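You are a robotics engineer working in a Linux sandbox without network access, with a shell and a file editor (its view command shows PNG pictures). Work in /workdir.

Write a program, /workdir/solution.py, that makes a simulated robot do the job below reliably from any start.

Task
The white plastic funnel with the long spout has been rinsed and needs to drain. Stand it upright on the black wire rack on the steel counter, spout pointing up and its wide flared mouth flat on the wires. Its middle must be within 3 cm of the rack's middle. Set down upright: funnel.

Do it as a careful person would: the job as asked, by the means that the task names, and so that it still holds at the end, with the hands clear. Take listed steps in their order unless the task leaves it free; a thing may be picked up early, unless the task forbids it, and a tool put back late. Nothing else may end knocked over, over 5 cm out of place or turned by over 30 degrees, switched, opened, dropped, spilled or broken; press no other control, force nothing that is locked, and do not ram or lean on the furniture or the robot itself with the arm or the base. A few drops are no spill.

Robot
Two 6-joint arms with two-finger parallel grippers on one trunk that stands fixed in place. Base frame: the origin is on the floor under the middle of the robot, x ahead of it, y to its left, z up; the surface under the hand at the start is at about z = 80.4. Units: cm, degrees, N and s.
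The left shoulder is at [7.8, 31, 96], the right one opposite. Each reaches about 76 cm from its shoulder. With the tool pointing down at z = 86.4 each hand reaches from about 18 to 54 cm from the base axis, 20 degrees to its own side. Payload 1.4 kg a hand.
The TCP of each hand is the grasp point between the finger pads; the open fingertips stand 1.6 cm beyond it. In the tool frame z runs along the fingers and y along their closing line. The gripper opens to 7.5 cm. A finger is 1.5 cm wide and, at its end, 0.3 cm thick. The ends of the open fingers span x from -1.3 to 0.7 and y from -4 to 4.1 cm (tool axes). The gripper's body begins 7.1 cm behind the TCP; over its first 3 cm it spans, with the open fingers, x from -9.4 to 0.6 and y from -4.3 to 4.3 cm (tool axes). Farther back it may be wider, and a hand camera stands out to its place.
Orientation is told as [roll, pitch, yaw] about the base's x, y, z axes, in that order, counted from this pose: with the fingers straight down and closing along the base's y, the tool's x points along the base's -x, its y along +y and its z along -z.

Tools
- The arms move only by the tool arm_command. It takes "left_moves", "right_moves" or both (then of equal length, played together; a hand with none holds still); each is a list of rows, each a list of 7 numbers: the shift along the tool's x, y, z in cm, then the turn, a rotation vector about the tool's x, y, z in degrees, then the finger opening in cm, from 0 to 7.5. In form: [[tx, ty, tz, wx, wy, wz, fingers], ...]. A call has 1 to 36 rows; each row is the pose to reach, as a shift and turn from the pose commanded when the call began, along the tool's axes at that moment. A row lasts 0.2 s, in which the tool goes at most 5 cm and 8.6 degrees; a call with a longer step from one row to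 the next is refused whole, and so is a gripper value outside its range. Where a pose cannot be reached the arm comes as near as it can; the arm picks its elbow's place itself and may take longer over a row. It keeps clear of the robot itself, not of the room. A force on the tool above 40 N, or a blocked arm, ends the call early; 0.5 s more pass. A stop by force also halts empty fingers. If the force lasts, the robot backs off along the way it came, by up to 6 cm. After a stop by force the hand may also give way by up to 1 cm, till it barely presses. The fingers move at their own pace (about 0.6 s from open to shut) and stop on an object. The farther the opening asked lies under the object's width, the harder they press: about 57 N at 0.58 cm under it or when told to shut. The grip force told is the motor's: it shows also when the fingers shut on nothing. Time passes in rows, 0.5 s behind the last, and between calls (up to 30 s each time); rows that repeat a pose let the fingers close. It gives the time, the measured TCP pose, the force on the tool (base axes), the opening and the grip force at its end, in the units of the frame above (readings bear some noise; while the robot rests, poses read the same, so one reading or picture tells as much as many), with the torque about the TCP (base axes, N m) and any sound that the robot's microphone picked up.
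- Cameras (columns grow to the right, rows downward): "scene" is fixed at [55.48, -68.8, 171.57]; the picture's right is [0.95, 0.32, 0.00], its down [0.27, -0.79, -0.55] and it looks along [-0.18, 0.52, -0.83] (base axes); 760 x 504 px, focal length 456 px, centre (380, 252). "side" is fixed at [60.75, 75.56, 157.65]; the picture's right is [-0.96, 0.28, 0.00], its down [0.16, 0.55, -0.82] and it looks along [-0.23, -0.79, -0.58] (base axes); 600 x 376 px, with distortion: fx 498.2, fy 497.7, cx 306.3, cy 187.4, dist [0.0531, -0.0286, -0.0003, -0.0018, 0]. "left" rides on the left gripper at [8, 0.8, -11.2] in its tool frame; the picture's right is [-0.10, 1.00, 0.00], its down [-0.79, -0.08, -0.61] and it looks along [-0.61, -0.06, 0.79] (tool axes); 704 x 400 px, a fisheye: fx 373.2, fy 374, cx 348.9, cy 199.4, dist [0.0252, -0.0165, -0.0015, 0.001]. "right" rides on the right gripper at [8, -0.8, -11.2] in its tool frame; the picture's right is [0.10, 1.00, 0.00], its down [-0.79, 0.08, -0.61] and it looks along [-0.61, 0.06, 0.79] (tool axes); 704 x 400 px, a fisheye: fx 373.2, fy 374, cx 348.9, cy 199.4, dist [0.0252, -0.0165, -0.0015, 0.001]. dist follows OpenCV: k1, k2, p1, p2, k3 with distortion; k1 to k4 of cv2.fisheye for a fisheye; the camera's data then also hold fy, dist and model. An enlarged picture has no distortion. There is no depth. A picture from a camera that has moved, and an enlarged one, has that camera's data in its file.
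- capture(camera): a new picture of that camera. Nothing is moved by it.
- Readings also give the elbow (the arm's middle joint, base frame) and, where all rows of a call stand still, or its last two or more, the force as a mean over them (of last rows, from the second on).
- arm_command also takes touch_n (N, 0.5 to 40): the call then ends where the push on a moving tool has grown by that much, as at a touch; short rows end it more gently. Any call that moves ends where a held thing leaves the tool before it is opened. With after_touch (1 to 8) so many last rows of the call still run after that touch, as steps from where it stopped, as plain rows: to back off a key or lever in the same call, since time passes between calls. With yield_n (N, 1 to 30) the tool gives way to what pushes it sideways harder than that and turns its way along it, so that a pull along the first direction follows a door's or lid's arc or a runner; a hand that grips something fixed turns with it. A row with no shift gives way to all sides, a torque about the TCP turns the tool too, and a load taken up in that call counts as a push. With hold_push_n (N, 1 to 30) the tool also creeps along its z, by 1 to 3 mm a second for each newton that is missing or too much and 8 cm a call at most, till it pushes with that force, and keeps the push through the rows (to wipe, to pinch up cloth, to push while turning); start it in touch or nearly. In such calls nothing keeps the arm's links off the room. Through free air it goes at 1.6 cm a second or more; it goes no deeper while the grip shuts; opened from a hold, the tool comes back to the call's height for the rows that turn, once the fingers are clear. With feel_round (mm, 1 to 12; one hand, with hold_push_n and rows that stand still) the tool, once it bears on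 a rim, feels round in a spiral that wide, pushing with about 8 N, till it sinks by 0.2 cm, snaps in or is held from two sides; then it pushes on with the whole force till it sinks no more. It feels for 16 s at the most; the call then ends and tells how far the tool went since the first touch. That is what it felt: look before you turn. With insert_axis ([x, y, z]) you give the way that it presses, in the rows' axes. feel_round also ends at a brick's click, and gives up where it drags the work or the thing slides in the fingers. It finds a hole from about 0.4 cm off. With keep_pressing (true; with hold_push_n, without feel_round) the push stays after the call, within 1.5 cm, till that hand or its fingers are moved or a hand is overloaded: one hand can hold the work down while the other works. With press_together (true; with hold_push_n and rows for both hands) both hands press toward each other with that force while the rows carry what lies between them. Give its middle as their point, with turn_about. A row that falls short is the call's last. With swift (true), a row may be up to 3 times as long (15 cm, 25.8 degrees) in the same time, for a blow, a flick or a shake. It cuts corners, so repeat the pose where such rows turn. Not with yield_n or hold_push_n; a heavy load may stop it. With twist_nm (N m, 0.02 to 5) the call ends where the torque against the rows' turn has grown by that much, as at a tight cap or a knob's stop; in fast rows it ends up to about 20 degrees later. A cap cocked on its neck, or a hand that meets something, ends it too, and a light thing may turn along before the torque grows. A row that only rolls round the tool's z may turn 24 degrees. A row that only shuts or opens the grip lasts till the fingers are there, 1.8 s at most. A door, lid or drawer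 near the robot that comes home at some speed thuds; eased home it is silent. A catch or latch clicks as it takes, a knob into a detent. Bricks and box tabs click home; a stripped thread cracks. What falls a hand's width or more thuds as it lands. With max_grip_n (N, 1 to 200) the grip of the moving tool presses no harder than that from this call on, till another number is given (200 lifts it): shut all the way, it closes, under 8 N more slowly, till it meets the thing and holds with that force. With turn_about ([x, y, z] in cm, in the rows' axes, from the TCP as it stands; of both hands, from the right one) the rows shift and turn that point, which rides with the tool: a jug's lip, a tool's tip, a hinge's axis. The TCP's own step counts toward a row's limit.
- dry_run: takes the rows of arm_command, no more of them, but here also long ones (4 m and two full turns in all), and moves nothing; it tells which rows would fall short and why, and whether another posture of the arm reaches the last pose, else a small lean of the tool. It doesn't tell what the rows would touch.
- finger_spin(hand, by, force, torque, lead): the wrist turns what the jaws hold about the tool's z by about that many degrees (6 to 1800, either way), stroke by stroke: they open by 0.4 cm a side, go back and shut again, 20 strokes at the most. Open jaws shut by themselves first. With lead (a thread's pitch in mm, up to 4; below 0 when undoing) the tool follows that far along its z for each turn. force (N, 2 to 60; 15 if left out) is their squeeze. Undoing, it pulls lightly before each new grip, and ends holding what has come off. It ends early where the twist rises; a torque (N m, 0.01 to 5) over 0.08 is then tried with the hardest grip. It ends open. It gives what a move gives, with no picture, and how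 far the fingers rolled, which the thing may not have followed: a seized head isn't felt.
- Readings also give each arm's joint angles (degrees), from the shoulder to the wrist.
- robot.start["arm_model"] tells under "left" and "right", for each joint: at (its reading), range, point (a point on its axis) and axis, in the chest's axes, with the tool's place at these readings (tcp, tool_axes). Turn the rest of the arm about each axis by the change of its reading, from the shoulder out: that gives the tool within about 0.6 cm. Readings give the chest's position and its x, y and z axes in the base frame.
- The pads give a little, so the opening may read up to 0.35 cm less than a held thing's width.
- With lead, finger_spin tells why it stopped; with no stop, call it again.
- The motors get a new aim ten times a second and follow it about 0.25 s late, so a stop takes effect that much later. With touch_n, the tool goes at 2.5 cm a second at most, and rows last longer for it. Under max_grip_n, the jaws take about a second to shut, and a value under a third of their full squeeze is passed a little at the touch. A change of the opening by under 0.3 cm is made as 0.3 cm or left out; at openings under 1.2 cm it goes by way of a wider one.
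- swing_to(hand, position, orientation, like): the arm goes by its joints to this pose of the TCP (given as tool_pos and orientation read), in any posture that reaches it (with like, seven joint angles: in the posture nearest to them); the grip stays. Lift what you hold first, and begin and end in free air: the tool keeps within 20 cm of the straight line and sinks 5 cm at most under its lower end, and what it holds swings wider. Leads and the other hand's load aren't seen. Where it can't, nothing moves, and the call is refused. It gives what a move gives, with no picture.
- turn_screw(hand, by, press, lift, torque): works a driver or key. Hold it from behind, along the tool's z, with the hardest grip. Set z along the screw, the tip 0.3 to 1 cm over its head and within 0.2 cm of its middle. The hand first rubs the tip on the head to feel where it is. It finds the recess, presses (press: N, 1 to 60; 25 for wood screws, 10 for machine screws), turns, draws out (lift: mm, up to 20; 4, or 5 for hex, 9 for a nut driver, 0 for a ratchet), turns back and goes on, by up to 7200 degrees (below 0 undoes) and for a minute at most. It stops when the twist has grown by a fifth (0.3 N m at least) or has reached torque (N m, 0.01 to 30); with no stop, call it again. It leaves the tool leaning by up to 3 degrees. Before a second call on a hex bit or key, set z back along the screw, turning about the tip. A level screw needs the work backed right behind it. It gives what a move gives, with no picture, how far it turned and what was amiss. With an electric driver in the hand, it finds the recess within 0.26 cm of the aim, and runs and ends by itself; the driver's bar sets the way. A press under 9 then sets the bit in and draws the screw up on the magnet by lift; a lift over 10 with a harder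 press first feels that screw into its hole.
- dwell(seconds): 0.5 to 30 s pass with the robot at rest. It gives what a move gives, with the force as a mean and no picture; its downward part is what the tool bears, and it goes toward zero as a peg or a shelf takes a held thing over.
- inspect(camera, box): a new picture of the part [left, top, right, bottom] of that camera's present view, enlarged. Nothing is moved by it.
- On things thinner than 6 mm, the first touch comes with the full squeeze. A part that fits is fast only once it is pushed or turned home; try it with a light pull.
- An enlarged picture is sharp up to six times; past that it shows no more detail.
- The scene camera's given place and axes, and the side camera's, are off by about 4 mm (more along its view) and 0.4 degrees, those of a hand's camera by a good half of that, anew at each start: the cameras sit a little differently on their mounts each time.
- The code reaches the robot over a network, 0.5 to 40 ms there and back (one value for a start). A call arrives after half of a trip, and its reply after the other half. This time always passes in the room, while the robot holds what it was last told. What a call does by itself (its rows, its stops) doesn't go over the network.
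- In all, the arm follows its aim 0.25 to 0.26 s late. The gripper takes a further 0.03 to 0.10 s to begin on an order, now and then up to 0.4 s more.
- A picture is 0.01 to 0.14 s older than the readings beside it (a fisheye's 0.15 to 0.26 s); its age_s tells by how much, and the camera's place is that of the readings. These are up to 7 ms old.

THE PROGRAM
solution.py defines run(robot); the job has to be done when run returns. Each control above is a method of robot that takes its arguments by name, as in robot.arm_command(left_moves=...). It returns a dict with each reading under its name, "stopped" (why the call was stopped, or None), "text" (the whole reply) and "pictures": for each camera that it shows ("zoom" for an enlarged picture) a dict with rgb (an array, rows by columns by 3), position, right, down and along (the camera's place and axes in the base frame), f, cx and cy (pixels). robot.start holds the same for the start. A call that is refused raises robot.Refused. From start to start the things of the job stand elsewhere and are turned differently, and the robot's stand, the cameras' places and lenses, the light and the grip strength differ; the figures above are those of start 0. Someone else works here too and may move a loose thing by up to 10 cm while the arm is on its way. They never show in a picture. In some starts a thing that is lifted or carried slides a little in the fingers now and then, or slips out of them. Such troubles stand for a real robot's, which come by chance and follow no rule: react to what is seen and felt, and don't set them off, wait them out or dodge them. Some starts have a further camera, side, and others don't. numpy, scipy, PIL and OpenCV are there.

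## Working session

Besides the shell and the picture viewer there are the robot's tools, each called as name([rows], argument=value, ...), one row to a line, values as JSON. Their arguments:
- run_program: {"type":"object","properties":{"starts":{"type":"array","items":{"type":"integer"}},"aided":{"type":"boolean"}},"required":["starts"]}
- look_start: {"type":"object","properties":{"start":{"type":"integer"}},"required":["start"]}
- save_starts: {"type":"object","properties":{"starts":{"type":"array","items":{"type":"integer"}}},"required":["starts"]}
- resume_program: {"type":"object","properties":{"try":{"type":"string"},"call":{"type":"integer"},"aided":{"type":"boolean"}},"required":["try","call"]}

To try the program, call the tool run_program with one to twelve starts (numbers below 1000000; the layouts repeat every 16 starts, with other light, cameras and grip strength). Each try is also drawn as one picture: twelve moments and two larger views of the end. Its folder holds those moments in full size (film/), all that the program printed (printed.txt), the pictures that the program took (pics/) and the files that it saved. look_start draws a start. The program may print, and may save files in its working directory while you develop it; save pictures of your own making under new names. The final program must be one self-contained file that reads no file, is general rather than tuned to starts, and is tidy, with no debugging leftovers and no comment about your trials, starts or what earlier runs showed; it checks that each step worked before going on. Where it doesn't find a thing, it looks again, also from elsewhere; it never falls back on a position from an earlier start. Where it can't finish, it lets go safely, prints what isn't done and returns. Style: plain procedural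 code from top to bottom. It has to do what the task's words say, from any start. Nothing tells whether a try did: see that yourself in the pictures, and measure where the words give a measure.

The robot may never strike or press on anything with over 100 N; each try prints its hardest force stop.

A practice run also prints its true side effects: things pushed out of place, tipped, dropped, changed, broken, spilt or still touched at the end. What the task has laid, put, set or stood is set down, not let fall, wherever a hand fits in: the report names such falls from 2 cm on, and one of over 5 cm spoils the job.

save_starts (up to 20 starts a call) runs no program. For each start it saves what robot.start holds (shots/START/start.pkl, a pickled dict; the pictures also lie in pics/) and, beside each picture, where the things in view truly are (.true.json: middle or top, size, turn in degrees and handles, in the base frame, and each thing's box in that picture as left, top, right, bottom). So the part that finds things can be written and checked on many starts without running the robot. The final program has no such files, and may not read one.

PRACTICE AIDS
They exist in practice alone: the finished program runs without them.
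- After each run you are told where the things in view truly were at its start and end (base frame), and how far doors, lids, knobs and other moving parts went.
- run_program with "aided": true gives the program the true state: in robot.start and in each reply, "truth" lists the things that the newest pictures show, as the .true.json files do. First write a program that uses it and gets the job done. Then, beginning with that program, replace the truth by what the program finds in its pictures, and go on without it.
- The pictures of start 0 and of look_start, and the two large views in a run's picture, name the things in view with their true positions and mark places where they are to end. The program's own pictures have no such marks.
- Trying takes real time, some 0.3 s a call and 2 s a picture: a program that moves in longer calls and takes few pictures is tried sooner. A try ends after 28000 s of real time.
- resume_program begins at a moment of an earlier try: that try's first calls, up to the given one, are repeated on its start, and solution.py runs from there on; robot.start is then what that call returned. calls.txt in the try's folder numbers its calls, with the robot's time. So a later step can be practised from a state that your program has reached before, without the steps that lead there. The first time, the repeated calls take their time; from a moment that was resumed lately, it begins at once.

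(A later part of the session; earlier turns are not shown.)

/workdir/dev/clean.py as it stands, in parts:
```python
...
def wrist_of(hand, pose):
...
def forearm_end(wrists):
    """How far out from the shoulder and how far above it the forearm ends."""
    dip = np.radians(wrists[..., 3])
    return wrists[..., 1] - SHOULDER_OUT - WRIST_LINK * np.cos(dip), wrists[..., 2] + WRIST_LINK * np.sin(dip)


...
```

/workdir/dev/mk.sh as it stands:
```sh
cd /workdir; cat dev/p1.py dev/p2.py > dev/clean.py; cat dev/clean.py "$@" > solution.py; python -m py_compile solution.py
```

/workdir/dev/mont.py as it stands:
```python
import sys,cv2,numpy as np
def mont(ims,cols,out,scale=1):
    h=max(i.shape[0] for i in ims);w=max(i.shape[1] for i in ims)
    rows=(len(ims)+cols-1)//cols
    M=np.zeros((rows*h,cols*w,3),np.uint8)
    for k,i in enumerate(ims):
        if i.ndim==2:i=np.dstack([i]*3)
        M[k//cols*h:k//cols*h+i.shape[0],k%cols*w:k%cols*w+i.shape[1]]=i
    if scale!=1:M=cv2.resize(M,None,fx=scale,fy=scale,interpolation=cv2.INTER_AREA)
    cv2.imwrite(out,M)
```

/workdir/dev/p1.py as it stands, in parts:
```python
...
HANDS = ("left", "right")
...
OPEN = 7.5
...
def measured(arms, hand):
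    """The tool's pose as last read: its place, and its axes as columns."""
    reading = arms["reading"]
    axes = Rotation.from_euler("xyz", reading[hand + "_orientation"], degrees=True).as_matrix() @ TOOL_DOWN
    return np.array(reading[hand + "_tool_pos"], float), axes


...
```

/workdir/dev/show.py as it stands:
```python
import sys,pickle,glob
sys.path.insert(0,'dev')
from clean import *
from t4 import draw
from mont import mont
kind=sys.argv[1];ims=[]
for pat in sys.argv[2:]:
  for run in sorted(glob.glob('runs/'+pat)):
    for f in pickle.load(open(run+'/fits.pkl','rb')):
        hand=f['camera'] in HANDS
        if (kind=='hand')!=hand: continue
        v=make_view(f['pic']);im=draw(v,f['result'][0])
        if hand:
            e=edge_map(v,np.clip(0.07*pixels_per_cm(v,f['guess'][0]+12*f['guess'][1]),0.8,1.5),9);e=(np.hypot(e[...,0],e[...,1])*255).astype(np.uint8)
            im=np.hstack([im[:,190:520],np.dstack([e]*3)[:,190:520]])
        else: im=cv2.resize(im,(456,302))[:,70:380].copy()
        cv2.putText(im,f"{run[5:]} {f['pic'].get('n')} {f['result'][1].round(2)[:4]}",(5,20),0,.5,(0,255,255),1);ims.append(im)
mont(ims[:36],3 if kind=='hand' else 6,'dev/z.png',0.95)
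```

run_program(starts=[32,33,34,35,36,37,38,40,41,42,43,44], aided=true)

```text
start 32: the program ran to its end; ended at 96 s after 65 calls; force stops 0; side effects: none; picture: runs/012_start32/film.png
truly, at the start (base frame, cm): stuffing funnel middle [47.0, 18.0, 90.0], turned -90.0 degrees; cooling rack middle [46.9, -26.4, 81.3], turned 73.0 degrees; steel mixing bowl middle [47.0, 18.0, 84.9], turned -90.0 degrees
truly, at the end (base frame, cm): stuffing funnel middle [48.1, -26.6, 90.7], turned -140.0 degrees; cooling rack middle [46.9, -26.4, 81.3], turned 73.0 degrees; plastic sheet middle [38.5, -67.5, 79.3], its own corners [[25.6, -50.9, 74.5], [27.0, -81.2, 71.2], [57.9, -83.5, 82.3], [60.8, -53.3, 81.0]], 64% lying open; bench scraper middle [46.6, -57.9, 81.6], turned 175.0 degrees
Done: the funnel stands on its mouth in the middle of the rack.

start 33: the program ran to its end; ended at 57 s after 40 calls; force stops 0; side effects: none; picture: runs/012_start33/film.png
truly, at the start (base frame, cm): stuffing funnel middle [52.0, 23.0, 90.0], turned -90.0 degrees; cooling rack middle [42.0, -19.7, 81.3], turned -88.0 degrees; steel mixing bowl middle [52.0, 23.0, 84.9], turned -90.0 degrees
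truly, at the end (base frame, cm): stuffing funnel middle [42.3, -20.4, 90.7], turned -134.0 degrees; cooling rack middle [42.0, -19.7, 81.3], turned -88.0 degrees; plastic sheet middle [43.5, -62.5, 79.4], its own corners [[30.2, -46.0, 74.5], [32.9, -76.0, 71.5], [63.1, -78.3, 82.0], [65.9, -48.4, 81.1]], 64% lying open
Done: the funnel stands on its mouth in the middle of the rack.

start 34: the program ran to its end; ended at 55 s after 39 calls; force stops 0; side effects: none; picture: runs/012_start34/film.png
truly, at the start (base frame, cm): stuffing funnel middle [52.0, 28.0, 90.0], turned -90.0 degrees; cooling rack middle [53.0, -8.9, 81.3], turned -74.0 degrees; bench scraper middle [43.0, -47.8, 81.6], turned 176.0 degrees; plastic sheet middle [43.5, -57.5, 79.4], its own corners [[30.3, -41.0, 74.5], [32.7, -71.0, 71.4], [63.0, -73.4, 82.0], [65.9, -43.5, 81.1]], 64% lying open; steel mixing bowl middle [52.0, 28.0, 84.9], turned -90.0 degrees
truly, at the end (base frame, cm): stuffing funnel middle [53.5, -9.3, 90.7], turned -127.0 degrees; cooling rack middle [53.0, -8.9, 81.3], turned -74.0 degrees; bench scraper middle [43.0, -47.8, 81.6], turned 176.0 degrees; plastic sheet middle [43.5, -57.5, 79.4], its own corners [[30.3, -41.0, 74.5], [32.7, -71.0, 71.4], [63.0, -73.4, 82.0], [65.9, -43.5, 81.1]], 64% lying open
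Done: the funnel stands on its mouth in the middle of the rack.

start 35: the program ran to its end; ended at 59 s after 38 calls; force stops 0; side effects: none; picture: runs/012_start35/film.png
truly, at the start (base frame, cm): stuffing funnel middle [67.0, 8.0, 90.0], turned -90.0 degrees; cooling rack middle [66.0, -33.0, 81.3], turned 67.0 degrees
truly, at the end (base frame, cm): stuffing funnel middle [66.6, -33.2, 90.7], turned -122.0 degrees; cooling rack middle [66.0, -33.0, 81.3], turned 67.0 degrees
Done: the funnel stands on its mouth in the middle of the rack.

start 36: the program ran to its end; ended at 57 s after 37 calls; force stops 0; side effects: none; picture: runs/012_start36/film.png
truly, at the start (base frame, cm): stuffing funnel middle [52.0, 13.0, 90.0], turned -90.0 degrees; cooling rack middle [59.6, -26.0, 81.3], turned -105.0 degrees; steel mixing bowl middle [52.0, 13.0, 84.9], turned -90.0 degrees
truly, at the end (base frame, cm): stuffing funnel middle [60.5, -26.1, 90.7], turned -130.0 degrees; cooling rack middle [59.6, -26.0, 81.3], turned -105.0 degrees
Done: the funnel stands on its mouth in the middle of the rack.

start 37: the program ran to its end; ended at 116 s after 65 calls; force stops 0; side effects: none; picture: runs/012_start37/film.png
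truly, at the start (base frame, cm): stuffing funnel middle [57.0, 23.0, 90.0], turned -90.0 degrees; cooling rack middle [62.0, -19.8, 81.3], turned 19.0 degrees; steel mixing bowl middle [57.0, 23.0, 84.9], turned -90.0 degrees
truly, at the end (base frame, cm): stuffing funnel middle [62.9, -19.6, 90.7], turned -126.0 degrees; cooling rack middle [62.0, -19.8, 81.3], turned 19.0 degrees
Done: the funnel stands on its mouth in the middle of the rack.

start 38: the program ran to its end; ended at 61 s after 38 calls; force stops 0; side effects: none; picture: runs/012_start38/film.png
truly, at the start (base frame, cm): stuffing funnel middle [67.0, 13.0, 90.0], turned -90.0 degrees; cooling rack middle [60.4, -30.8, 81.3], turned 85.0 degrees
truly, at the end (base frame, cm): stuffing funnel middle [61.2, -31.2, 90.7], turned -126.0 degrees; cooling rack middle [60.4, -30.8, 81.3], turned 85.0 degrees
Done: the funnel stands on its mouth in the middle of the rack.

start 40: the program ran to its end; ended at 54 s after 36 calls; force stops 0; side effects: none; picture: runs/012_start40/film.png
truly, at the start (base frame, cm): stuffing funnel middle [47.0, 13.0, 90.0], turned -90.0 degrees; cooling rack middle [40.1, -19.2, 81.3], turned 97.0 degrees; steel mixing bowl middle [47.0, 13.0, 84.9], turned -90.0 degrees
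truly, at the end (base frame, cm): stuffing funnel middle [40.5, -19.6, 90.7], turned -123.0 degrees; cooling rack middle [40.1, -19.2, 81.3], turned 97.0 degrees; plastic sheet middle [38.6, -72.5, 79.3], its own corners [[25.3, -56.2, 74.4], [27.5, -86.0, 71.1], [58.0, -88.3, 82.0], [60.8, -58.4, 81.1]], 63% lying open; bench scraper middle [46.3, -62.8, 81.6], turned 175.0 degrees
Done: the funnel stands on its mouth in the middle of the rack.

start 41: the program ran to its end; ended at 85 s after 53 calls; force stops 0; side effects: none; picture: runs/012_start41/film.png
truly, at the start (base frame, cm): stuffing funnel middle [52.0, 28.0, 90.0], turned -90.0 degrees; cooling rack middle [56.1, -10.1, 81.3], turned 150.0 degrees; steel mixing bowl middle [52.0, 28.0, 84.9], turned -90.0 degrees
truly, at the end (base frame, cm): stuffing funnel middle [56.1, -11.1, 90.7], turned -132.0 degrees; cooling rack middle [56.1, -10.1, 81.3], turned 150.0 degrees; plastic sheet middle [43.5, -57.5, 79.4], its own corners [[30.1, -41.0, 74.5], [32.9, -70.9, 71.5], [63.1, -73.3, 82.0], [65.9, -43.4, 81.1]], 64% lying open
The funnel has slipped out of the fingers; looking for it.
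Done: the funnel stands on its mouth in the middle of the rack.

start 42: the program ran to its end; ended at 58 s after 38 calls; force stops 0; side effects: none; picture: runs/012_start42/film.png
truly, at the start (base frame, cm): stuffing funnel middle [57.0, 28.0, 90.0], turned -90.0 degrees; cooling rack middle [62.0, -12.1, 81.3], turned -52.0 degrees; steel mixing bowl middle [57.0, 28.0, 84.9], turned -90.0 degrees
truly, at the end (base frame, cm): stuffing funnel middle [62.6, -12.1, 90.7], turned -125.0 degrees; cooling rack middle [62.0, -12.1, 81.3], turned -52.0 degrees
Done: the funnel stands on its mouth in the middle of the rack.

start 43: the program ran to its end; ended at 58 s after 41 calls; force stops 0; side effects: none; picture: runs/012_start43/film.png
truly, at the start (base frame, cm): stuffing funnel middle [62.0, 13.0, 90.0], turned -90.0 degrees; cooling rack middle [62.2, -25.8, 81.3], turned 98.0 degrees
truly, at the end (base frame, cm): stuffing funnel middle [63.1, -25.4, 90.7], turned -124.0 degrees; cooling rack middle [62.2, -25.8, 81.3], turned 98.0 degrees
Done: the funnel stands on its mouth in the middle of the rack.

start 44: the program ran to its end; ended at 61 s after 38 calls; force stops 0; side effects: none; picture: runs/012_start44/film.png
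truly, at the start (base frame, cm): stuffing funnel middle [57.0, 18.0, 90.0], turned -90.0 degrees; cooling rack middle [50.7, -25.5, 81.3], turned 96.0 degrees; steel mixing bowl middle [57.0, 18.0, 84.9], turned -90.0 degrees
truly, at the end (base frame, cm): stuffing funnel middle [51.4, -26.3, 90.7], turned -128.0 degrees; cooling rack middle [50.7, -25.5, 81.3], turned 96.0 degrees
Done: the funnel stands on its mouth in the middle of the rack.
```

```bash
cd /workdir; for s in 32 37 41; do echo == $s; grep -v -e TEXT runs/012_start$s/log.txt | cut -c1-190; done
```

```text
== 32
   9.1    rack 6 err [0.97 0.16 0.73] [0.83 0.85]
   9.1    fit 7 zoom moved [ 0.54 -1.1   0.79] lean 0 err [0.57 0.39 0.79] tilt 0/0 [0.66 0.86 0.96 0.92 0.86] 0.83
   9.1    fit 8 zoom moved [ 0.78 -0.82 -1.37] lean 9 err [39.64 -7.38 -1.32] tilt 9/0 [0.   0.94 0.81 0.16 0.16] 0.33
   9.1 SURVEY foot [47.61 18.42 81.5 ] axis [-0.01  0.    1.  ] rack [ 47.87 -26.24  82.2   72.81] bowl [47.61 18.42] off 44.66 true 44.40
   9.1 PLAN ('right', array([10.5, 22. ]), array([49., 50.,  6., 22., -0., -0.]))
  17.9    fit 11 right moved [0.58 1.16 2.  ] lean 4 err [1.33 1.52 2.01] tilt 4/0 [0.17 0.54 0.59 0.67 0.54] 0.55
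  21.1    fit 13 right moved [-0.43 -0.21 -0.2 ] lean 5 err [1.04 1.23 1.82] tilt 5/0 [0.14 0.98 0.98 0.99 0.98] 0.90
  25.1 PICK_UP True at [48.05 19.79 93.9 ] lag [ 0.15 -0.02  0.67] w 3.42 true [47.1 17.9 90. ] 2
  25.1    place (array([ 47.87, -26.24,  82.2 ]), 'off 0.0')
  28.7       carry True [ 47.98  19.58 103.48] w 3.44 [46.8 17.8 99.5] 3
  29.9       carry True [ 47.91  19.53 106.58] w 3.44 [ 46.7  17.8 102.7] 2
  32.6       carry True [ 52.46   6.98 105.56] w 3.44 [ 50.8   5.8 101.9] 3
  35.7       carry True [53.71 -5.35 98.83] w 3.44 [52.  -6.1 95.4] 3
  38.2       carry True [ 52.13 -16.81  98.61] w 3.44 [ 50.4 -17.1  95.3] 3
  40.3       carry True [ 49.05 -25.35  98.26] w 3.44 [ 47.4 -25.2  95. ] 3
  40.3 CARRY True at [ 49.05 -25.35  98.26] lag [-0.04  0.18 -0.6 ] w 3.44 true [ 47.4 -25.2  95. ] 3
  40.3    rack 23 err [0.94 0.17 0.65] [0.77 0.68]
  40.3    fit 24 zoom moved [0.35 1.03 1.46] lean 3 err [0.77 0.16 0.82] tilt 3/3 [0.77 0.78 0.23 0.69 0.23] 0.73
  40.3    place (array([ 47.84, -26.23,  82.2 ]), 'off 0.0')
  44.8       step -0.7 z 95.08 lag -0.14 foot 83.4 tilt 1
  45.7       step -0.7 z 94.48 lag -0.04 foot 82.7 tilt 1
  46.6       step -0.7 z 94.08 lag 0.26 foot 82.3 tilt 1
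  47.5       step -0.7 z 94.16 lag 1.04 foot 82.4 tilt 3
  48.5       step 0.7 z 94.20 lag 0.38 foot 82.4 tilt 2
  48.5 SET_DOWN None at [ 49.05 -26.47  94.2 ] lag [0.34 0.07 0.38] w 3.44 true [ 47.7 -26.4  90.9] 2
  57.9 LET_GO None at [ 10.27 -54.34 107.9 ] lag [ 0.01 -0.15  0.05] w 7.44 true [ 50.8 -17.3  90.7] 0
  57.9    rack 36 err [0.94 0.17 0.66] [0.84 0.74]
  57.9    fit 37 zoom moved [ 0.36 -0.56  1.37] lean 1 err [0.61 0.23 0.67] tilt 1/0 [0.83 0.77 0.92 0.93 0.77] 0.85
  57.9    fit 38 zoom moved [ 0.41  0.21 -0.28] lean 3 err [35.74 74.11 -0.97] tilt 3/0 [0.06 0.53 0.83 0.04 0.04] 0.24
  57.9 SURVEY foot [ 51.51 -17.08  82.2 ] axis [-0.01  0.    1.  ] rack [ 47.84 -26.23  82.2   72.81] bowl [47.61 18.92] off 9.86 true 9.90
  57.9 PLAN ('right', array([10.5, 22. ]), array([16., 34.,  7., 21., -0., -0.]))
  65.8    fit 41 right moved [-0.28 -0.54  0.99] lean 6 err [ 0.29 -0.67  1.01] tilt 6/0 [0.22 0.71 0.97 0.69 0.69] 0.70
  68.5    fit 43 right moved [ 0.14  0.38 -0.11] lean 5 err [ 0.62 -0.35  0.9 ] tilt 6/0 [0.36 0.91 0.99 0.84 0.84] 0.84
  72.5 PICK_UP True at [ 52.03 -17.46  93.76] lag [-0.15 -0.08  0.  ] w 3.55 true [ 51.  -17.9  90.9] 2
  72.5    place (array([ 47.84, -26.23,  82.2 ]), 'off 0.0')
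  74.9       carry True [ 51.9  -17.46  96.09] w 3.55 [ 50.8 -17.9  93.2] 3
  75.8       carry True [ 51.9  -17.47  97.34] w 3.55 [ 50.7 -17.9  94.4] 3
  78.1       carry True [ 48.29 -26.6   97.99] w 3.55 [ 47.2 -26.4  95.2] 3
  78.1 CARRY True at [ 48.29 -26.6   97.99] lag [-0.3   0.1  -0.46] w 3.55 true [ 47.2 -26.4  95.2] 3
  78.1    rack 50 err [0.95 0.18 0.67] [0.77 0.69]
  78.1    fit 51 zoom moved [ 0.07 -0.2   1.  ] lean 2 err [0.67 0.12 0.75] tilt 2/3 [0.75 0.87 0.51 0.75 0.51] 0.74
  78.1    place (array([ 47.85, -26.22,  82.2 ]), 'off 0.0')
  82.3       step -0.7 z 94.44 lag -0.26 foot 83.1 tilt 1
  83.2       step -0.7 z 93.83 lag -0.17 foot 82.5 tilt 1
  84.1       step -0.7 z 93.63 lag 0.33 foot 82.3 tilt 1
  85.1       step -0.7 z 93.75 lag 1.15 foot 82.4 tilt 2
  86.0       step 0.7 z 93.78 lag 0.48 foot 82.4 tilt 2
  86.0 SET_DOWN None at [ 48.89 -26.52  93.78] lag [ 0.36 -0.01  0.48] w 3.55 true [ 48.  -26.6  90.9] 2
  95.5 LET_GO None at [ 10.31 -54.19 107.85] lag [ 0.05 -0.    0.  ] w 7.5 true [ 48.1 -26.6  90.7] 0
  95.5    rack 63 err [0.96 0.17 0.71] [0.83 0.73]
  95.5    fit 64 zoom moved [-0.1   0.01  0.18] lean 1 err [ 0.36  0.6  -0.52] tilt 1/0 [0.76 0.69 0.63 0.89 0.63] 0.74
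  95.5    fit 65 zoom moved [1.68 0.18 0.82] lean 16 err [  5.9  -16.57   0.25] tilt 16/0 [ 0.16  0.56 -0.38  0.45 -0.38] 0.13
  95.5 SURVEY foot [ 49.   -26.49  82.2 ] axis [-0.02  0.01  1.  ] rack [ 47.86 -26.23  82.2   72.81] bowl [47.61 18.92] off 1.17 true 1.22
== 37
  10.1    rack 6 err [-0.12 -0.34 -0.63] [0.8  0.77]
  10.1    fit 7 zoom moved [ 0.13 -0.45  0.43] lean 0 err [-0.39 -1.47  0.43] tilt 0/0 [0.37 0.86 1.   0.92 0.86] 0.75
  10.1    fit 8 zoom moved [ 0.97 -1.33 -0.06] lean 4 err [-25.73 -61.25  -0.05] tilt 4/0 [0.26 0.99 0.08 0.08 0.08] 0.27
  10.1 SURVEY foot [56.54 23.16 81.5 ] axis [0.   0.01 1.  ] rack [ 61.88 -20.14  82.2   19.26] bowl [56.54 22.16] off 43.62 true 43.09
  10.1 PLAN ('right', array([10.5, 16. ]), array([46., 59.,  5., 16., -0., -0.]))
  19.7    fit 11 right moved [-1.68 -0.23  3.82] lean 8 err [-1.89  0.44  3.85] tilt 8/0 [0.21 0.6  0.66 0.73 0.6 ] 0.61
  22.4    fit 13 right moved [0.8  1.04 0.44] lean 5 err [-1.13  1.54  4.29] tilt 5/0 [0.06 0.78 0.91 0.69 0.69] 0.69
  25.8    STOP 14 arm_command stopped in row 8 (right hand): the arm was blocked; the commanded pose is now the measured one
  25.8 PICK_UP False at [55.87 24.15 94.63] lag [0. 0. 0.] w 7.5 true [57. 23. 90.] 0
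  27.2    STOP 15 arm_command stopped in row 2 (right hand): the arm was blocked; the commanded pose is now the measured one
  37.3 LET_GO None at [ 10.29 -54.45 107.84] lag [ 0.03 -0.26 -0.01] w 7.5 true [57. 23. 90.] 0
  37.3    rack 20 err [-0.12 -0.35 -0.62] [0.8  0.77]
  37.3    fit 21 zoom moved [ 0.12  0.43 -0.08] lean 0 err [-0.39 -0.56 -0.08] tilt 0/0 [0.37 0.84 0.99 0.92 0.84] 0.74
  37.3    fit 22 zoom moved [ 0.34 -0.22  0.56] lean 7 err [35.76 33.85  0.58] tilt 7/0 [0.13 0.78 0.9  0.09 0.09] 0.33
  37.3 SURVEY foot [56.58 23.3  81.5 ] axis [ 0. -0.  1.] rack [ 61.88 -20.15  82.2   19.26] bowl [56.54 22.16] off 43.78 true 43.09
  37.3 PLAN ('right', array([10.5, 16. ]), array([46., 59.,  5., 16.,  0.,  0.]))
  47.5    fit 25 right moved [-1.84 -0.41  3.75] lean 6 err [-2.15  0.21  3.76] tilt 6/0 [0.11 0.64 0.67 0.73 0.64] 0.62
  50.3    fit 27 right moved [1.11 1.34 0.62] lean 7 err [-0.92  1.77  4.4 ] tilt 7/0 [0.05 0.8  0.95 0.69 0.69] 0.70
  53.9    STOP 28 arm_command stopped in row 8 (right hand): the arm was blocked; the commanded pose is now the measured one
  53.9 PICK_UP False at [55.98 24.64 96.08] lag [0. 0. 0.] w 7.5 true [57. 23. 90.] 0
  55.3    STOP 29 arm_command stopped in row 2 (right hand): the arm was blocked; the commanded pose is now the measured one
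  65.4 LET_GO None at [ 10.31 -54.5  107.9 ] lag [ 0.05 -0.31  0.05] w 7.5 true [57. 23. 90.] 0
  65.4    rack 34 err [-0.12 -0.35 -0.62] [0.8  0.77]
  65.4    fit 35 zoom moved [ 0.12 -0.22  0.29] lean 1 err [-0.43 -1.27  0.29] tilt 1/0 [0.38 0.86 0.99 0.91 0.86] 0.75
  65.4    fit 36 zoom moved [0.17 0.58 0.81] lean 4 err [-28.91 -59.67   0.82] tilt 4/0 [0.32 0.77 0.06 0.15 0.06] 0.27
  65.4 SURVEY foot [56.42 23.04 81.5 ] axis [0.01 0.02 1.  ] rack [ 61.88 -20.15  82.2   19.24] bowl [56.54 22.16] off 43.53 true 43.09
  65.4 PLAN ('right', array([10.5, 10. ]), array([46., 58.,  3., 11.,  0.,  0.]))
  75.4    fit 39 right moved [-2.23 -0.84  3.6 ] lean 3 err [-2.72 -0.47  3.6 ] tilt 3/0 [0.11 0.57 0.57 0.8  0.57] 0.59
  78.2    fit 41 right moved [1.12 1.49 0.72] lean 10 err [-1.36  1.45  4.35] tilt 9/0 [0.15 0.56 0.67 0.77 0.56] 0.60
  82.9 PICK_UP True at [55.85 24.5  96.04] lag [ 0.18 -0.26  0.44] w 3.61 true [57. 23. 90.] 0
  82.9    place (array([ 61.88, -20.15,  82.2 ]), 'off 0.0')
  86.6       carry True [ 54.22  22.86 106.69] w 3.61 [ 54.8  21.1 100.4] 2
  87.7       carry True [ 53.91  22.54 106.96] w 3.61 [ 54.4  20.7 100.6] 3
  90.8       carry True [ 61.53   9.46 108.99] w 3.61 [ 62.3   8.9 105.1] 0
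  94.3       carry True [ 63.34  -5.85 100.3 ] w 3.61 [63.9 -6.2 94.7] 2
  96.8       carry True [ 61.91 -18.13 100.53] w 3.61 [ 62.4 -18.2  95.1] 1
  96.8 CARRY True at [ 61.91 -18.13 100.53] lag [-0.09  0.24 -1.34] w 3.61 true [ 62.4 -18.2  95.1] 1
  96.8    rack 50 err [-0.15 -0.36 -0.61] [0.75 0.67]
  96.8    fit 51 zoom moved [0.3  1.52 0.8 ] lean 1 err [-0.27 -0.49  0.17] tilt 1/1 [ 0.88  0.78 -0.26  0.7  -0.26] 0.80
  96.8    place (array([ 61.85, -20.16,  82.2 ]), 'off 0.0')
 101.5       step -0.7 z 97.56 lag 0.07 foot 83.6 tilt 2
 102.4       step -0.7 z 96.82 lag 0.03 foot 82.9 tilt 2
 103.3       step -0.7 z 96.28 lag 0.19 foot 82.4 tilt 2
 104.2       step -0.7 z 96.33 lag 0.94 foot 82.5 tilt 3
 105.1       step 0.7 z 96.39 lag 0.30 foot 82.5 tilt 3
 105.1 SET_DOWN None at [ 61.68 -19.76  96.39] lag [0.04 0.17 0.3 ] w 3.61 true [ 62.6 -19.7  91. ] 3
 115.2 LET_GO None at [ 10.38 -54.43 107.82] lag [ 0.12 -0.24 -0.03] w 7.5 true [ 62.9 -19.6  90.7] 0
 115.2    rack 63 err [-0.14 -0.33 -0.65] [0.8  0.65]
 115.2    fit 64 zoom moved [ 0.16 -0.13  0.31] lean 1 err [-0.25 -0.09 -0.39] tilt 1/0 [0.9  0.96 0.98 0.95 0.95] 0.94
 115.2    fit 65 zoom moved [-0.36  1.34  0.05] lean 6 err [-35.29 -16.44  -0.63] tilt 6/0 [0.35 0.7  0.1  0.12 0.1 ] 0.27
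 115.2 SURVEY foot [ 62.66 -19.59  82.2 ] axis [0.   0.02 1.  ] rack [ 61.86 -20.13  82.2   19.25] bowl [56.54 22.16] off 0.97 true 0.92
== 41
   7.8    rack 6 err [-1.37 -0.    0.15] [0.9  0.91]
   7.8    fit 7 zoom moved [ 0.45 -0.28  0.24] lean 1 err [-1.09  0.24  0.24] tilt 1/0 [0.68 0.92 0.99 0.92 0.92] 0.86
   7.8    fit 8 zoom moved [ 0.3   0.24 -1.74] lean 5 err [36.75 20.94 -1.72] tilt 5/0 [0.14 0.36 0.73 0.07 0.07] 0.23
   7.8 SURVEY foot [50.78 28.36 81.5 ] axis [ 0.01 -0.01  1.  ] rack [ 54.73 -10.1   82.2  149.54] bowl [51.28 28.36] off 38.67 true 38.32
   7.8 PLAN ('left', array([10.5, 22. ]), array([-2., 32.,  6., 23.,  0.,  0.]))
  15.1    fit 11 left moved [ 0.88 -0.08 -1.74] lean 8 err [-0.66  0.42 -1.71] tilt 8/0 [0.   0.77 0.99 0.82 0.77] 0.75
  18.4    fit 13 left moved [ 1.89 -0.44  0.59] lean 2 err [ 1.51 -0.01 -1.13] tilt 2/0 [0.09 0.75 1.   0.91 0.75] 0.78
  23.6 PICK_UP True at [54.15 27.89 91.22] lag [-0.11  0.02  0.22] w 3.48 true [52.  28.1 90. ] 1
  23.6    place (array([ 54.73, -10.1 ,  82.2 ]), 'off 0.0')
  27.3    STOP 16 arm_command stopped in row 10 (left hand): the held thing left the tool; the commanded pose is now the measured one
  27.3       carry False [ 54.24  27.97 102.12] w 0.0 [51.5 27.9 90. ] 7
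  27.3 CARRY False at [ 54.24  27.97 102.12] lag [0. 0. 0.] w 0.0 true [51.5 27.9 90. ] 7
  36.0 LET_GO None at [ 10.2   54.06 107.76] lag [-0.06 -0.13 -0.09] w 7.5 true [51.5 27.9 90. ] 7
  36.0    rack 22 err [-1.37 -0.01  0.16] [0.9  0.92]
  36.0    fit 23 zoom moved [ 0.41 -0.12 -0.21] lean 6 err [-1.22  0.51 -0.19] tilt 6/7 [0.68 0.97 0.98 0.96 0.96] 0.88
  36.0    fit 24 zoom moved [ 0.11 -0.75 -1.39] lean 3 err [37.08 20.17 -1.39] tilt 3/7 [0.13 0.31 0.65 0.1  0.1 ] 0.22
  36.0 SURVEY foot [51.17 28.48 81.19] axis [-0.11 -0.01  0.99] rack [ 54.73 -10.11  82.2  149.55] bowl [51.28 27.86] off 38.76 true 38.28
  36.0 PLAN ('left', array([10.5, 22. ]), array([-2., 30.,  4., 16.,  1.,  1.]))
  44.1    fit 27 left moved [ 2.51 -0.43 -1.13] lean 7 err [ 0.86  0.19 -1.5 ] tilt 3/7 [0.   0.73 1.   0.91 0.73] 0.76
  47.9    fit 29 left moved [ 0.37 -0.47  0.5 ] lean 4 err [ 1.28 -0.18 -1.  ] tilt 4/7 [0.13 0.94 1.   0.97 0.94] 0.88
  52.2 PICK_UP True at [53.25 27.65 91.34] lag [-0.14  0.08  0.15] w 3.52 true [51.5 27.9 90. ] 7
  52.2    place (array([ 54.73, -10.11,  82.2 ]), 'off 0.0')
  55.8       carry True [ 53.21  27.64 102.6 ] w 3.52 [ 51.4  27.9 101.1] 5
  56.7       carry True [ 53.29  27.72 104.17] w 3.52 [ 51.5  27.9 102.6] 5
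  59.4       carry True [ 57.65  15.44 104.79] w 3.52 [ 55.9  15.9 103.3] 4
  62.8       carry True [58.96  1.   96.38] w 3.52 [57.3  1.8 94.8] 1
  65.5       carry True [ 56.74 -12.33  95.65] w 3.52 [ 55.2 -11.3  93.9] 1
  65.5 CARRY True at [ 56.74 -12.33  95.65] lag [-0.08  0.42 -0.16] w 3.52 true [ 55.2 -11.3  93.9] 1
  65.5    rack 38 err [-1.37 -0.01  0.17] [0.82 0.68]
  65.5    fit 39 zoom moved [-0.74 -1.07 -0.53] lean 1 err [-1.26  0.18 -0.14] tilt 1/1 [0.78 0.98 0.41 0.82 0.41] 0.78
  65.5    place (array([ 54.73, -10.11,  82.2 ]), 'off 0.0')
  69.6       step -0.7 z 94.19 lag 0.40 foot 83.9 tilt 1
  70.5       step -0.7 z 93.31 lag 0.22 foot 83.1 tilt 1
  71.5       step -0.7 z 92.65 lag 0.26 foot 82.4 tilt 1
  72.4       step -0.7 z 92.57 lag 0.88 foot 82.3 tilt 1
  73.4       step 0.7 z 92.59 lag 0.20 foot 82.3 tilt 1
  73.4 SET_DOWN None at [ 57.55 -11.77  92.59] lag [-0.02 -0.07  0.2 ] w 3.52 true [ 55.8 -11.   90.8] 1
  84.3 LET_GO None at [ 10.16  54.11 107.75] lag [-0.1  -0.08 -0.1 ] w 7.5 true [ 56.1 -11.1  90.7] 0
  84.3    rack 51 err [-1.37 -0.01  0.17] [0.9  0.81]
  84.3    fit 52 zoom moved [ 0.23 -0.22 -0.02] lean 1 err [-1.4   0.36 -0.72] tilt 1/0 [0.83 0.45 0.86 0.93 0.45] 0.75
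  84.3    fit 53 zoom moved [ 0.88 -0.43  1.28] lean 9 err [-28.39  -2.84   0.62] tilt 9/0 [0.28 0.49 0.17 0.2  0.17] 0.26
  84.3 SURVEY foot [ 54.83 -11.14  82.2 ] axis [0.01 0.01 1.  ] rack [ 54.73 -10.11  82.2  149.56] bowl [51.28 28.36] off 1.04 true 1.00
```

View /workdir/runs/012_start41/film.png

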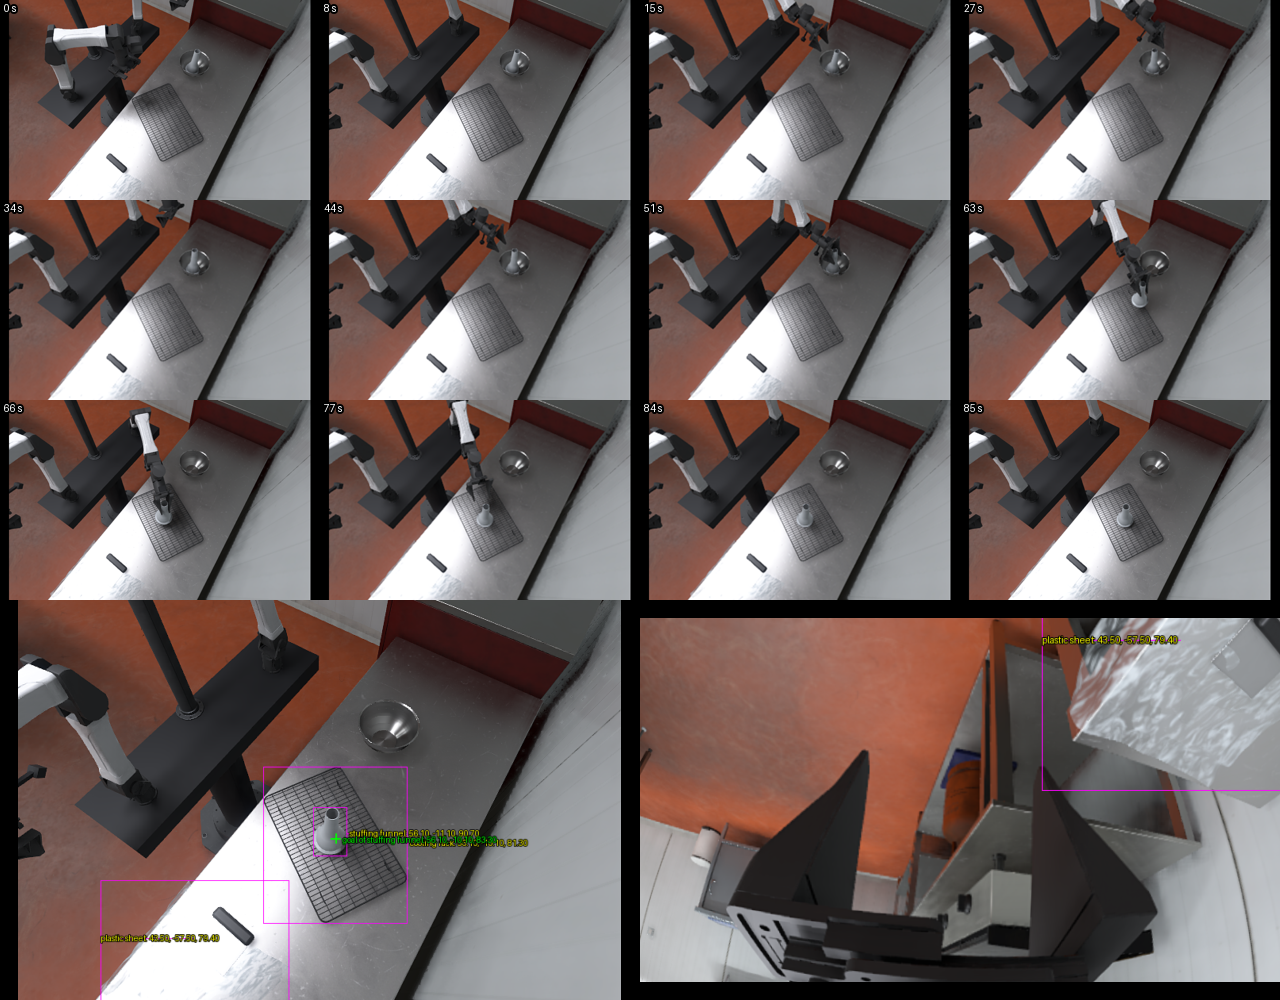

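```bash
cd /workdir; ls runs/012_start37 runs/012_start37/pics runs/012_start37/film; sed -n 8,32p runs/012_start37/calls.txt | cut -c1-400; grep TEXT runs/012_start37/log.txt; python dev/show.py hand 012_start37
```

```text
runs/012_start37:
calls.txt
film
film.png
fits.pkl
log.txt
pics
printed.txt
solution.py

runs/012_start37/film:
00_0s.png
01_10s.png
02_26s.png
03_37s.png
04_48s.png
05_63s.png
06_65s.png
07_81s.png
08_94s.png
09_102s.png
10_115s.png
11_116s.png

runs/012_start37/pics:
000_left.json
000_left.png
000_right.json
000_right.png
000_scene.json
000_scene.png
000_side.json
000_side.png
006_scene.json
006_scene.png
007_zoom.json
007_zoom.png
008_zoom.json
008_zoom.png
009_zoom.json
009_zoom.png
013_right.json
013_right.png
015_right.json
015_right.png
023_scene.json
023_scene.png
024_zoom.json
024_zoom.png
025_zoom.json
025_zoom.png
026_zoom.json
026_zoom.png
031_right.json
031_right.png
033_right.json
033_right.png
041_scene.json
041_scene.png
042_zoom.json
042_zoom.png
043_zoom.json
043_zoom.png
044_zoom.json
044_zoom.png
048_right.json
048_right.png
050_right.json
050_right.png
061_scene.json
061_scene.png
062_zoom.json
062_zoom.png
063_zoom.json
063_zoom.png
077_scene.json
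077_scene.png
078_zoom.json
078_zoom.png
079_zoom.json
079_zoom.png
080_zoom.json
080_zoom.png
8 11.0 s inspect
9 14.6 s swing_to
10 19.7 s arm_command
11 19.7 s capture
12 22.4 s arm_command
13 22.4 s capture
14 25.8 s arm_command
15 27.2 s arm_command
16 29.9 s arm_command
17 35.2 s arm_command
18 37.3 s swing_to
19 37.3 s capture
20 37.5 s inspect
21 37.9 s inspect
22 38.3 s inspect
23 42.4 s swing_to
24 47.5 s arm_command
25 47.5 s capture
26 50.3 s arm_command
27 50.3 s capture
28 53.9 s arm_command
29 55.3 s arm_command
30 58.0 s arm_command
31 63.3 s arm_command
32 65.4 s swing_to
```

View /workdir/runs/012_start37/film.png

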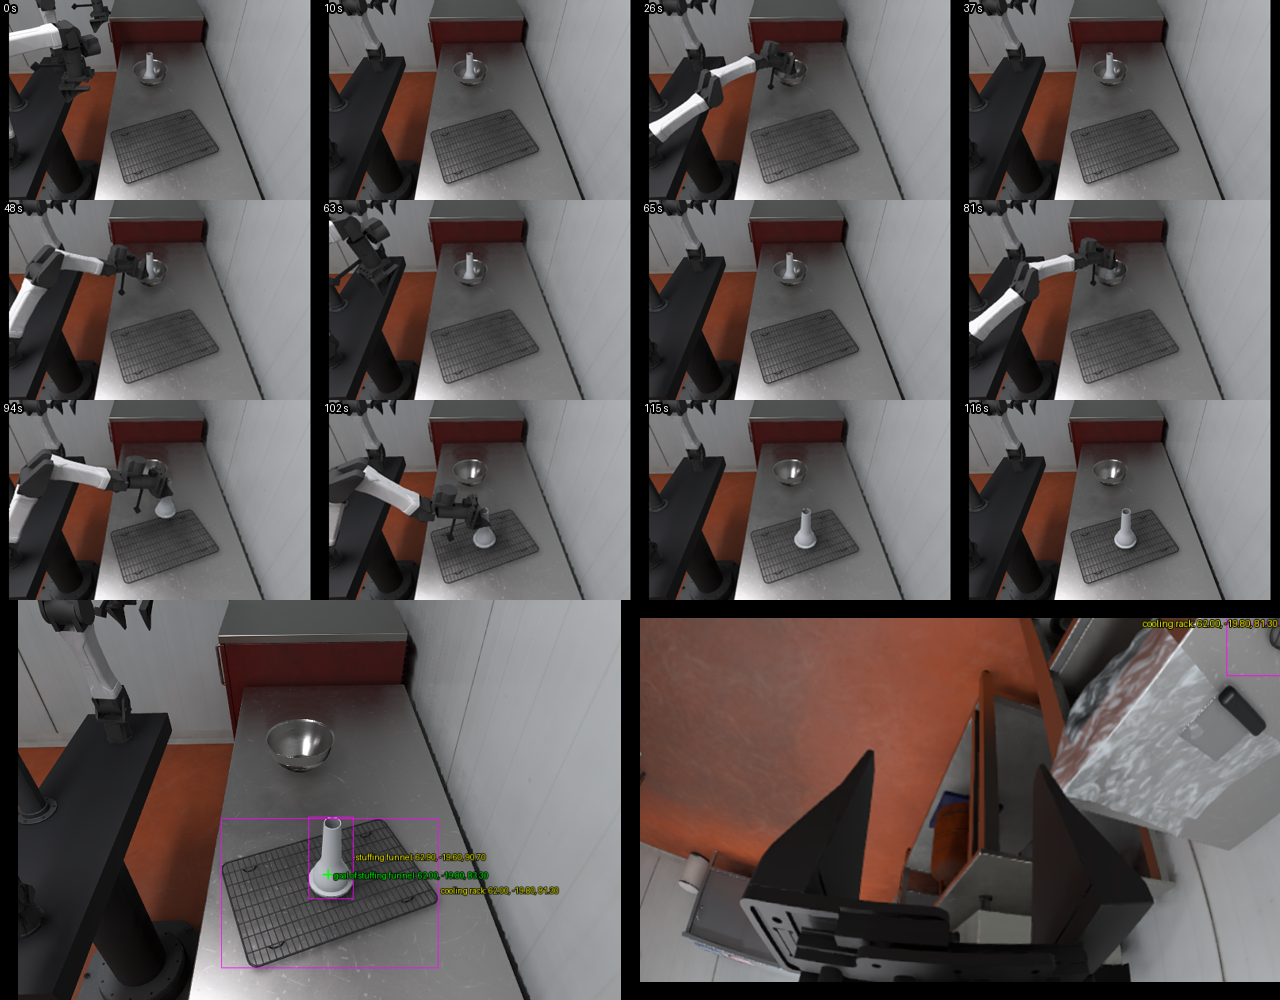

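View /workdir/dev/z.png

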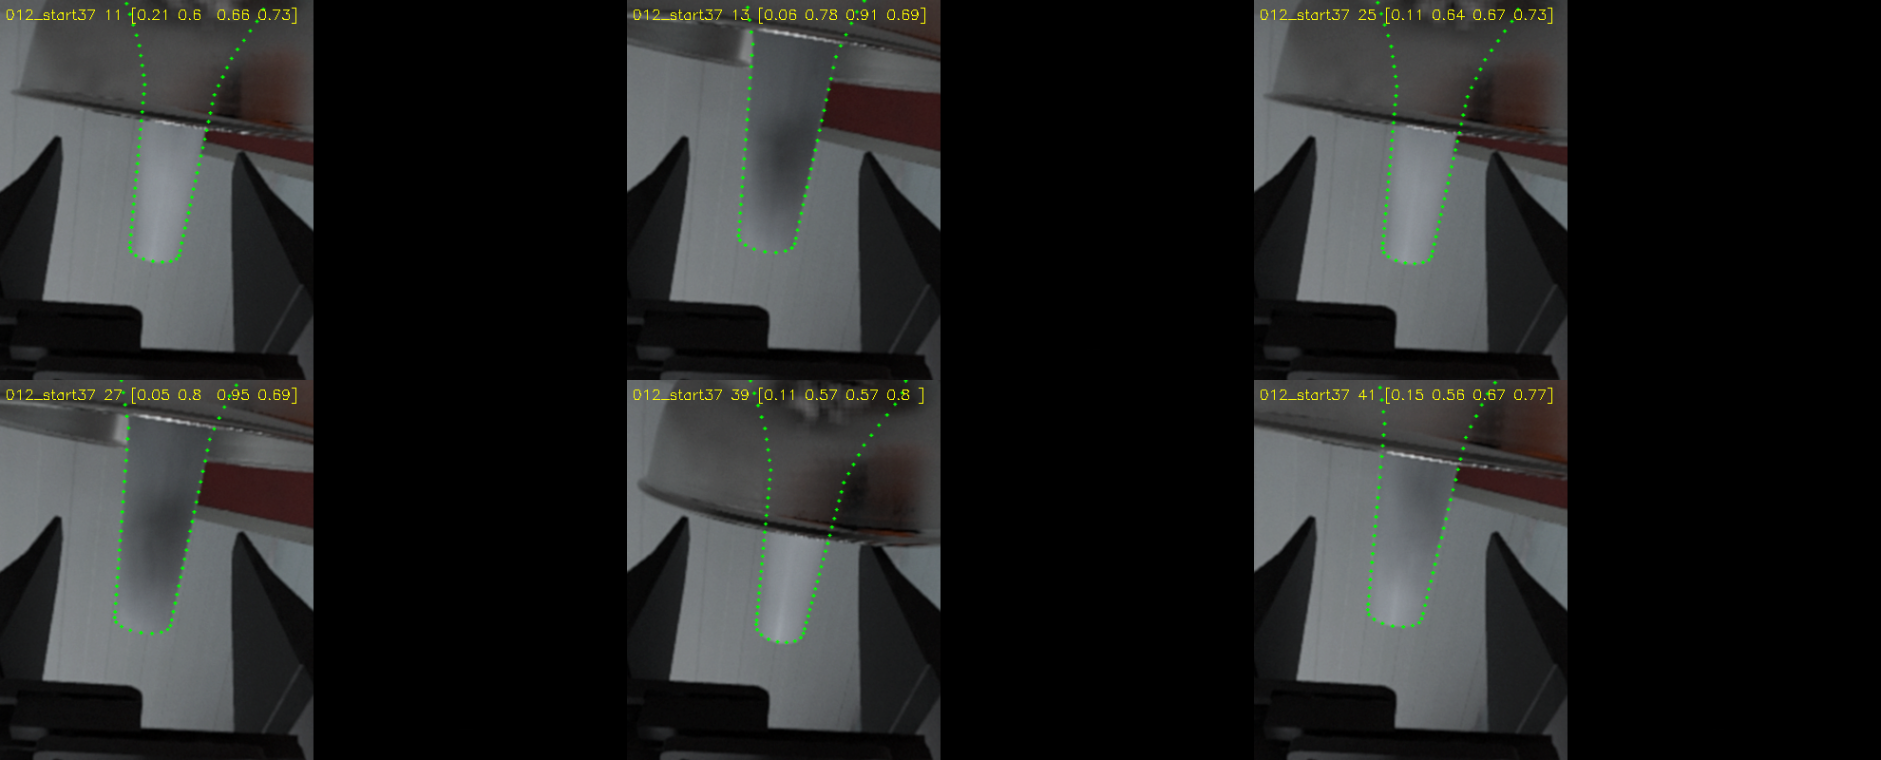

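```bash
cd /workdir; cat > dev/exp4.py <<'E'


np.set_printoptions(precision=2, suppress=True, linewidth=220)
def run(robot):
    r = robot.dwell(seconds=0.5)
    arms = {"reading": r, "opening": dict.fromkeys(HANDS, OPEN)}
    arms["aim"] = {hand: measured(arms, hand) for hand in HANDS}
    def show(tag):
        r = arms['reading']; w = wrist_of('right', measured(arms, 'right'))
        print(tag, measured(arms, 'right')[0], np.array(r['right_joint angles']), 'F', r['right_wrist_force'], 'wrist', w, 'span %.1f' % np.hypot(*forearm_end(w)), r['stopped'], r['text'][-200:] if 'short' in r['text'] else '')
    show('start')
    for k in range(10):
        arms['reading'] = robot.arm_command(right_moves=[[-0.15, 0, 0.6, 0, 0, 0, 7.5]] * 2)
        show(k)
    for k in range(6):
        arms['reading'] = robot.arm_command(right_moves=[[0.15, 0, -0.6, 0, 0, 0, 7.5]] * 2)
        show(-k)
E
sh dev/mk.sh dev/exp4.py
```

```text
(no output)
```

resume_program(try="012_start37", call=13, aided=true)

```text
start 37: the program ran to its end; ended at 38 s after 17 calls; force stops 2, the hardest at 52 N; side effects: steel bowl is still touched; picture: runs/013_start37/film.png
truly, at the start (base frame, cm): stuffing funnel middle [57.0, 23.0, 90.0], turned -90.0 degrees; cooling rack middle [62.0, -19.8, 81.3], turned 19.0 degrees; steel mixing bowl middle [57.0, 23.0, 84.9], turned -90.0 degrees
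truly, at the end (base frame, cm): stuffing funnel middle [55.7, 23.4, 89.9], turned -83.0 degrees; cooling rack middle [62.0, -19.8, 81.3], turned 19.0 degrees; steel mixing bowl middle [55.5, 22.7, 84.9], turned -81.0 degrees; baked arepa middle [51.3, 15.0, 46.6]; baked arepa middle [51.3, 26.5, 46.6]; arepa tray middle [57.0, 15.0, 46.2], turned -88.0 degrees; baked arepa middle [51.3, 3.5, 46.6]
6  -1.29 -0.  ] span 47.7 None 
2 [53.95 22.09 97.15] [47.6 55.6  0.  55.2 -5.2 91.2  0. ] F [-9.9, -10.7, -0.6] wrist [47.64 55.95  9.86 15.6  -1.14 -0.02] span 48.3 None 
3 [54.34 22.55 97.09] [47.7 57.7  0.  51.3 -3.5 91.2  0. ] F [-5.1, -7.2, -0.7] wrist [47.66 56.55  9.8  15.6  -1.17 -0.04] span 48.9 None 
4 [54.88 23.11 97.14] [47.6 60.6  0.  45.8 -1.  91.1  0. ] F [-6.8, -7.6, -0.4] wrist [47.64 57.31  9.83 15.5  -1.15 -0.04] span 49.6 None 
5 [55.24 23.46 97.1 ] [47.6 62.9  0.  41.3  1.3 91.1  0. ] F [-7.0, -8.1, -1.4] wrist [47.61 57.83  9.81 15.6  -1.11 -0.02] span 50.1 None 
6 [55.74 23.88 96.9 ] [47.5 66.5  0.  34.7  4.6 91.1  0. ] F [-11.5, -12.5, -0.3] wrist [47.53 58.51  9.67 15.8  -1.03 -0.05] span 50.7 None 
7 [56.14 24.41 97.98] [47.6 70.6  0.  25.1  8.9 91.1  0. ] F [-9.7, -10.6, -0.8] wrist [47.61 58.99 10.43 14.6  -1.22 -0.02] span 51.3 None 
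8 [55.37 23.64 89.4 ] [47.6 74.5  0.  29.2 10.  91.   0.2] F [-9.8, -11.7, -7.9] wrist [47.58 59.43  4.12 23.7  -0.94  0.19] span 51.1 stopped in row 2 (right hand): the force on the tool passed its limit at 52 N (the readings are from after the stop); the commanded pose is now the measured one ]]
stops so far: 1, the hardest at 52 N
stopped in row 2 (right hand): the force on the tool passed its limit at 52 N (the readings are from after the stop); the commanded pose is now the measured one
9 [55.25 23.55 89.18] [47.6 75.1  0.  27.7 11.7 90.9  0.4] F [4.8, 4.3, -3.1] wrist [47.58 59.43  4.09 24.5  -0.9   0.36] span 51.2 stopped in row 2 (right hand): the force on the tool passed its limit at 40 N (the readings are from after the stop); the commanded pose is now the measured one 
0 [54.78 23.1  88.6 ] [47.6 72.2  0.  34.3  9.2 90.9  0.3] F [11.6, 12.9, -2.4] wrist [47.62 58.99  3.76 25.6  -0.94  0.36] span 50.8 None 
-1 [54.71 22.95 91.13] [47.6 67.3  0.  40.2  5.5 90.9  0.3] F [8.0, 8.9, -0.2] wrist [47.58 58.34  5.69 23.   -0.91  0.34] span 50.3 None 
-2 [54.26 22.5  91.07] [47.6 64.6  0.  45.5  2.9 90.9  0.3] F [8.0, 9.1, 0.1] wrist [47.61 57.72  5.65 23.1  -0.93  0.36] span 49.7 None 
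-3 [53.76 21.92 90.82] [47.6 62.   0.  50.8  0.4 90.9  0.3] F [3.5, 4.6, -0.2] wrist [47.58 57.    5.45 23.3  -0.91  0.35] span 48.9 None 
-4 [53.4  21.54 91.01] [47.6 59.9  0.  54.7 -1.7 90.9  0.4] F [6.5, 6.9, -0.6] wrist [47.59 56.42  5.57 23.   -0.92  0.35] span 48.4 None 
-5 [53.   21.16 91.2 ] [47.6 58.1  0.  57.8 -3.  90.9  0.4] F [6.0, 6.0, 0.3] wrist [47.63 55.85  5.73 22.9  -0.96  0.36] span 47.8 None
```

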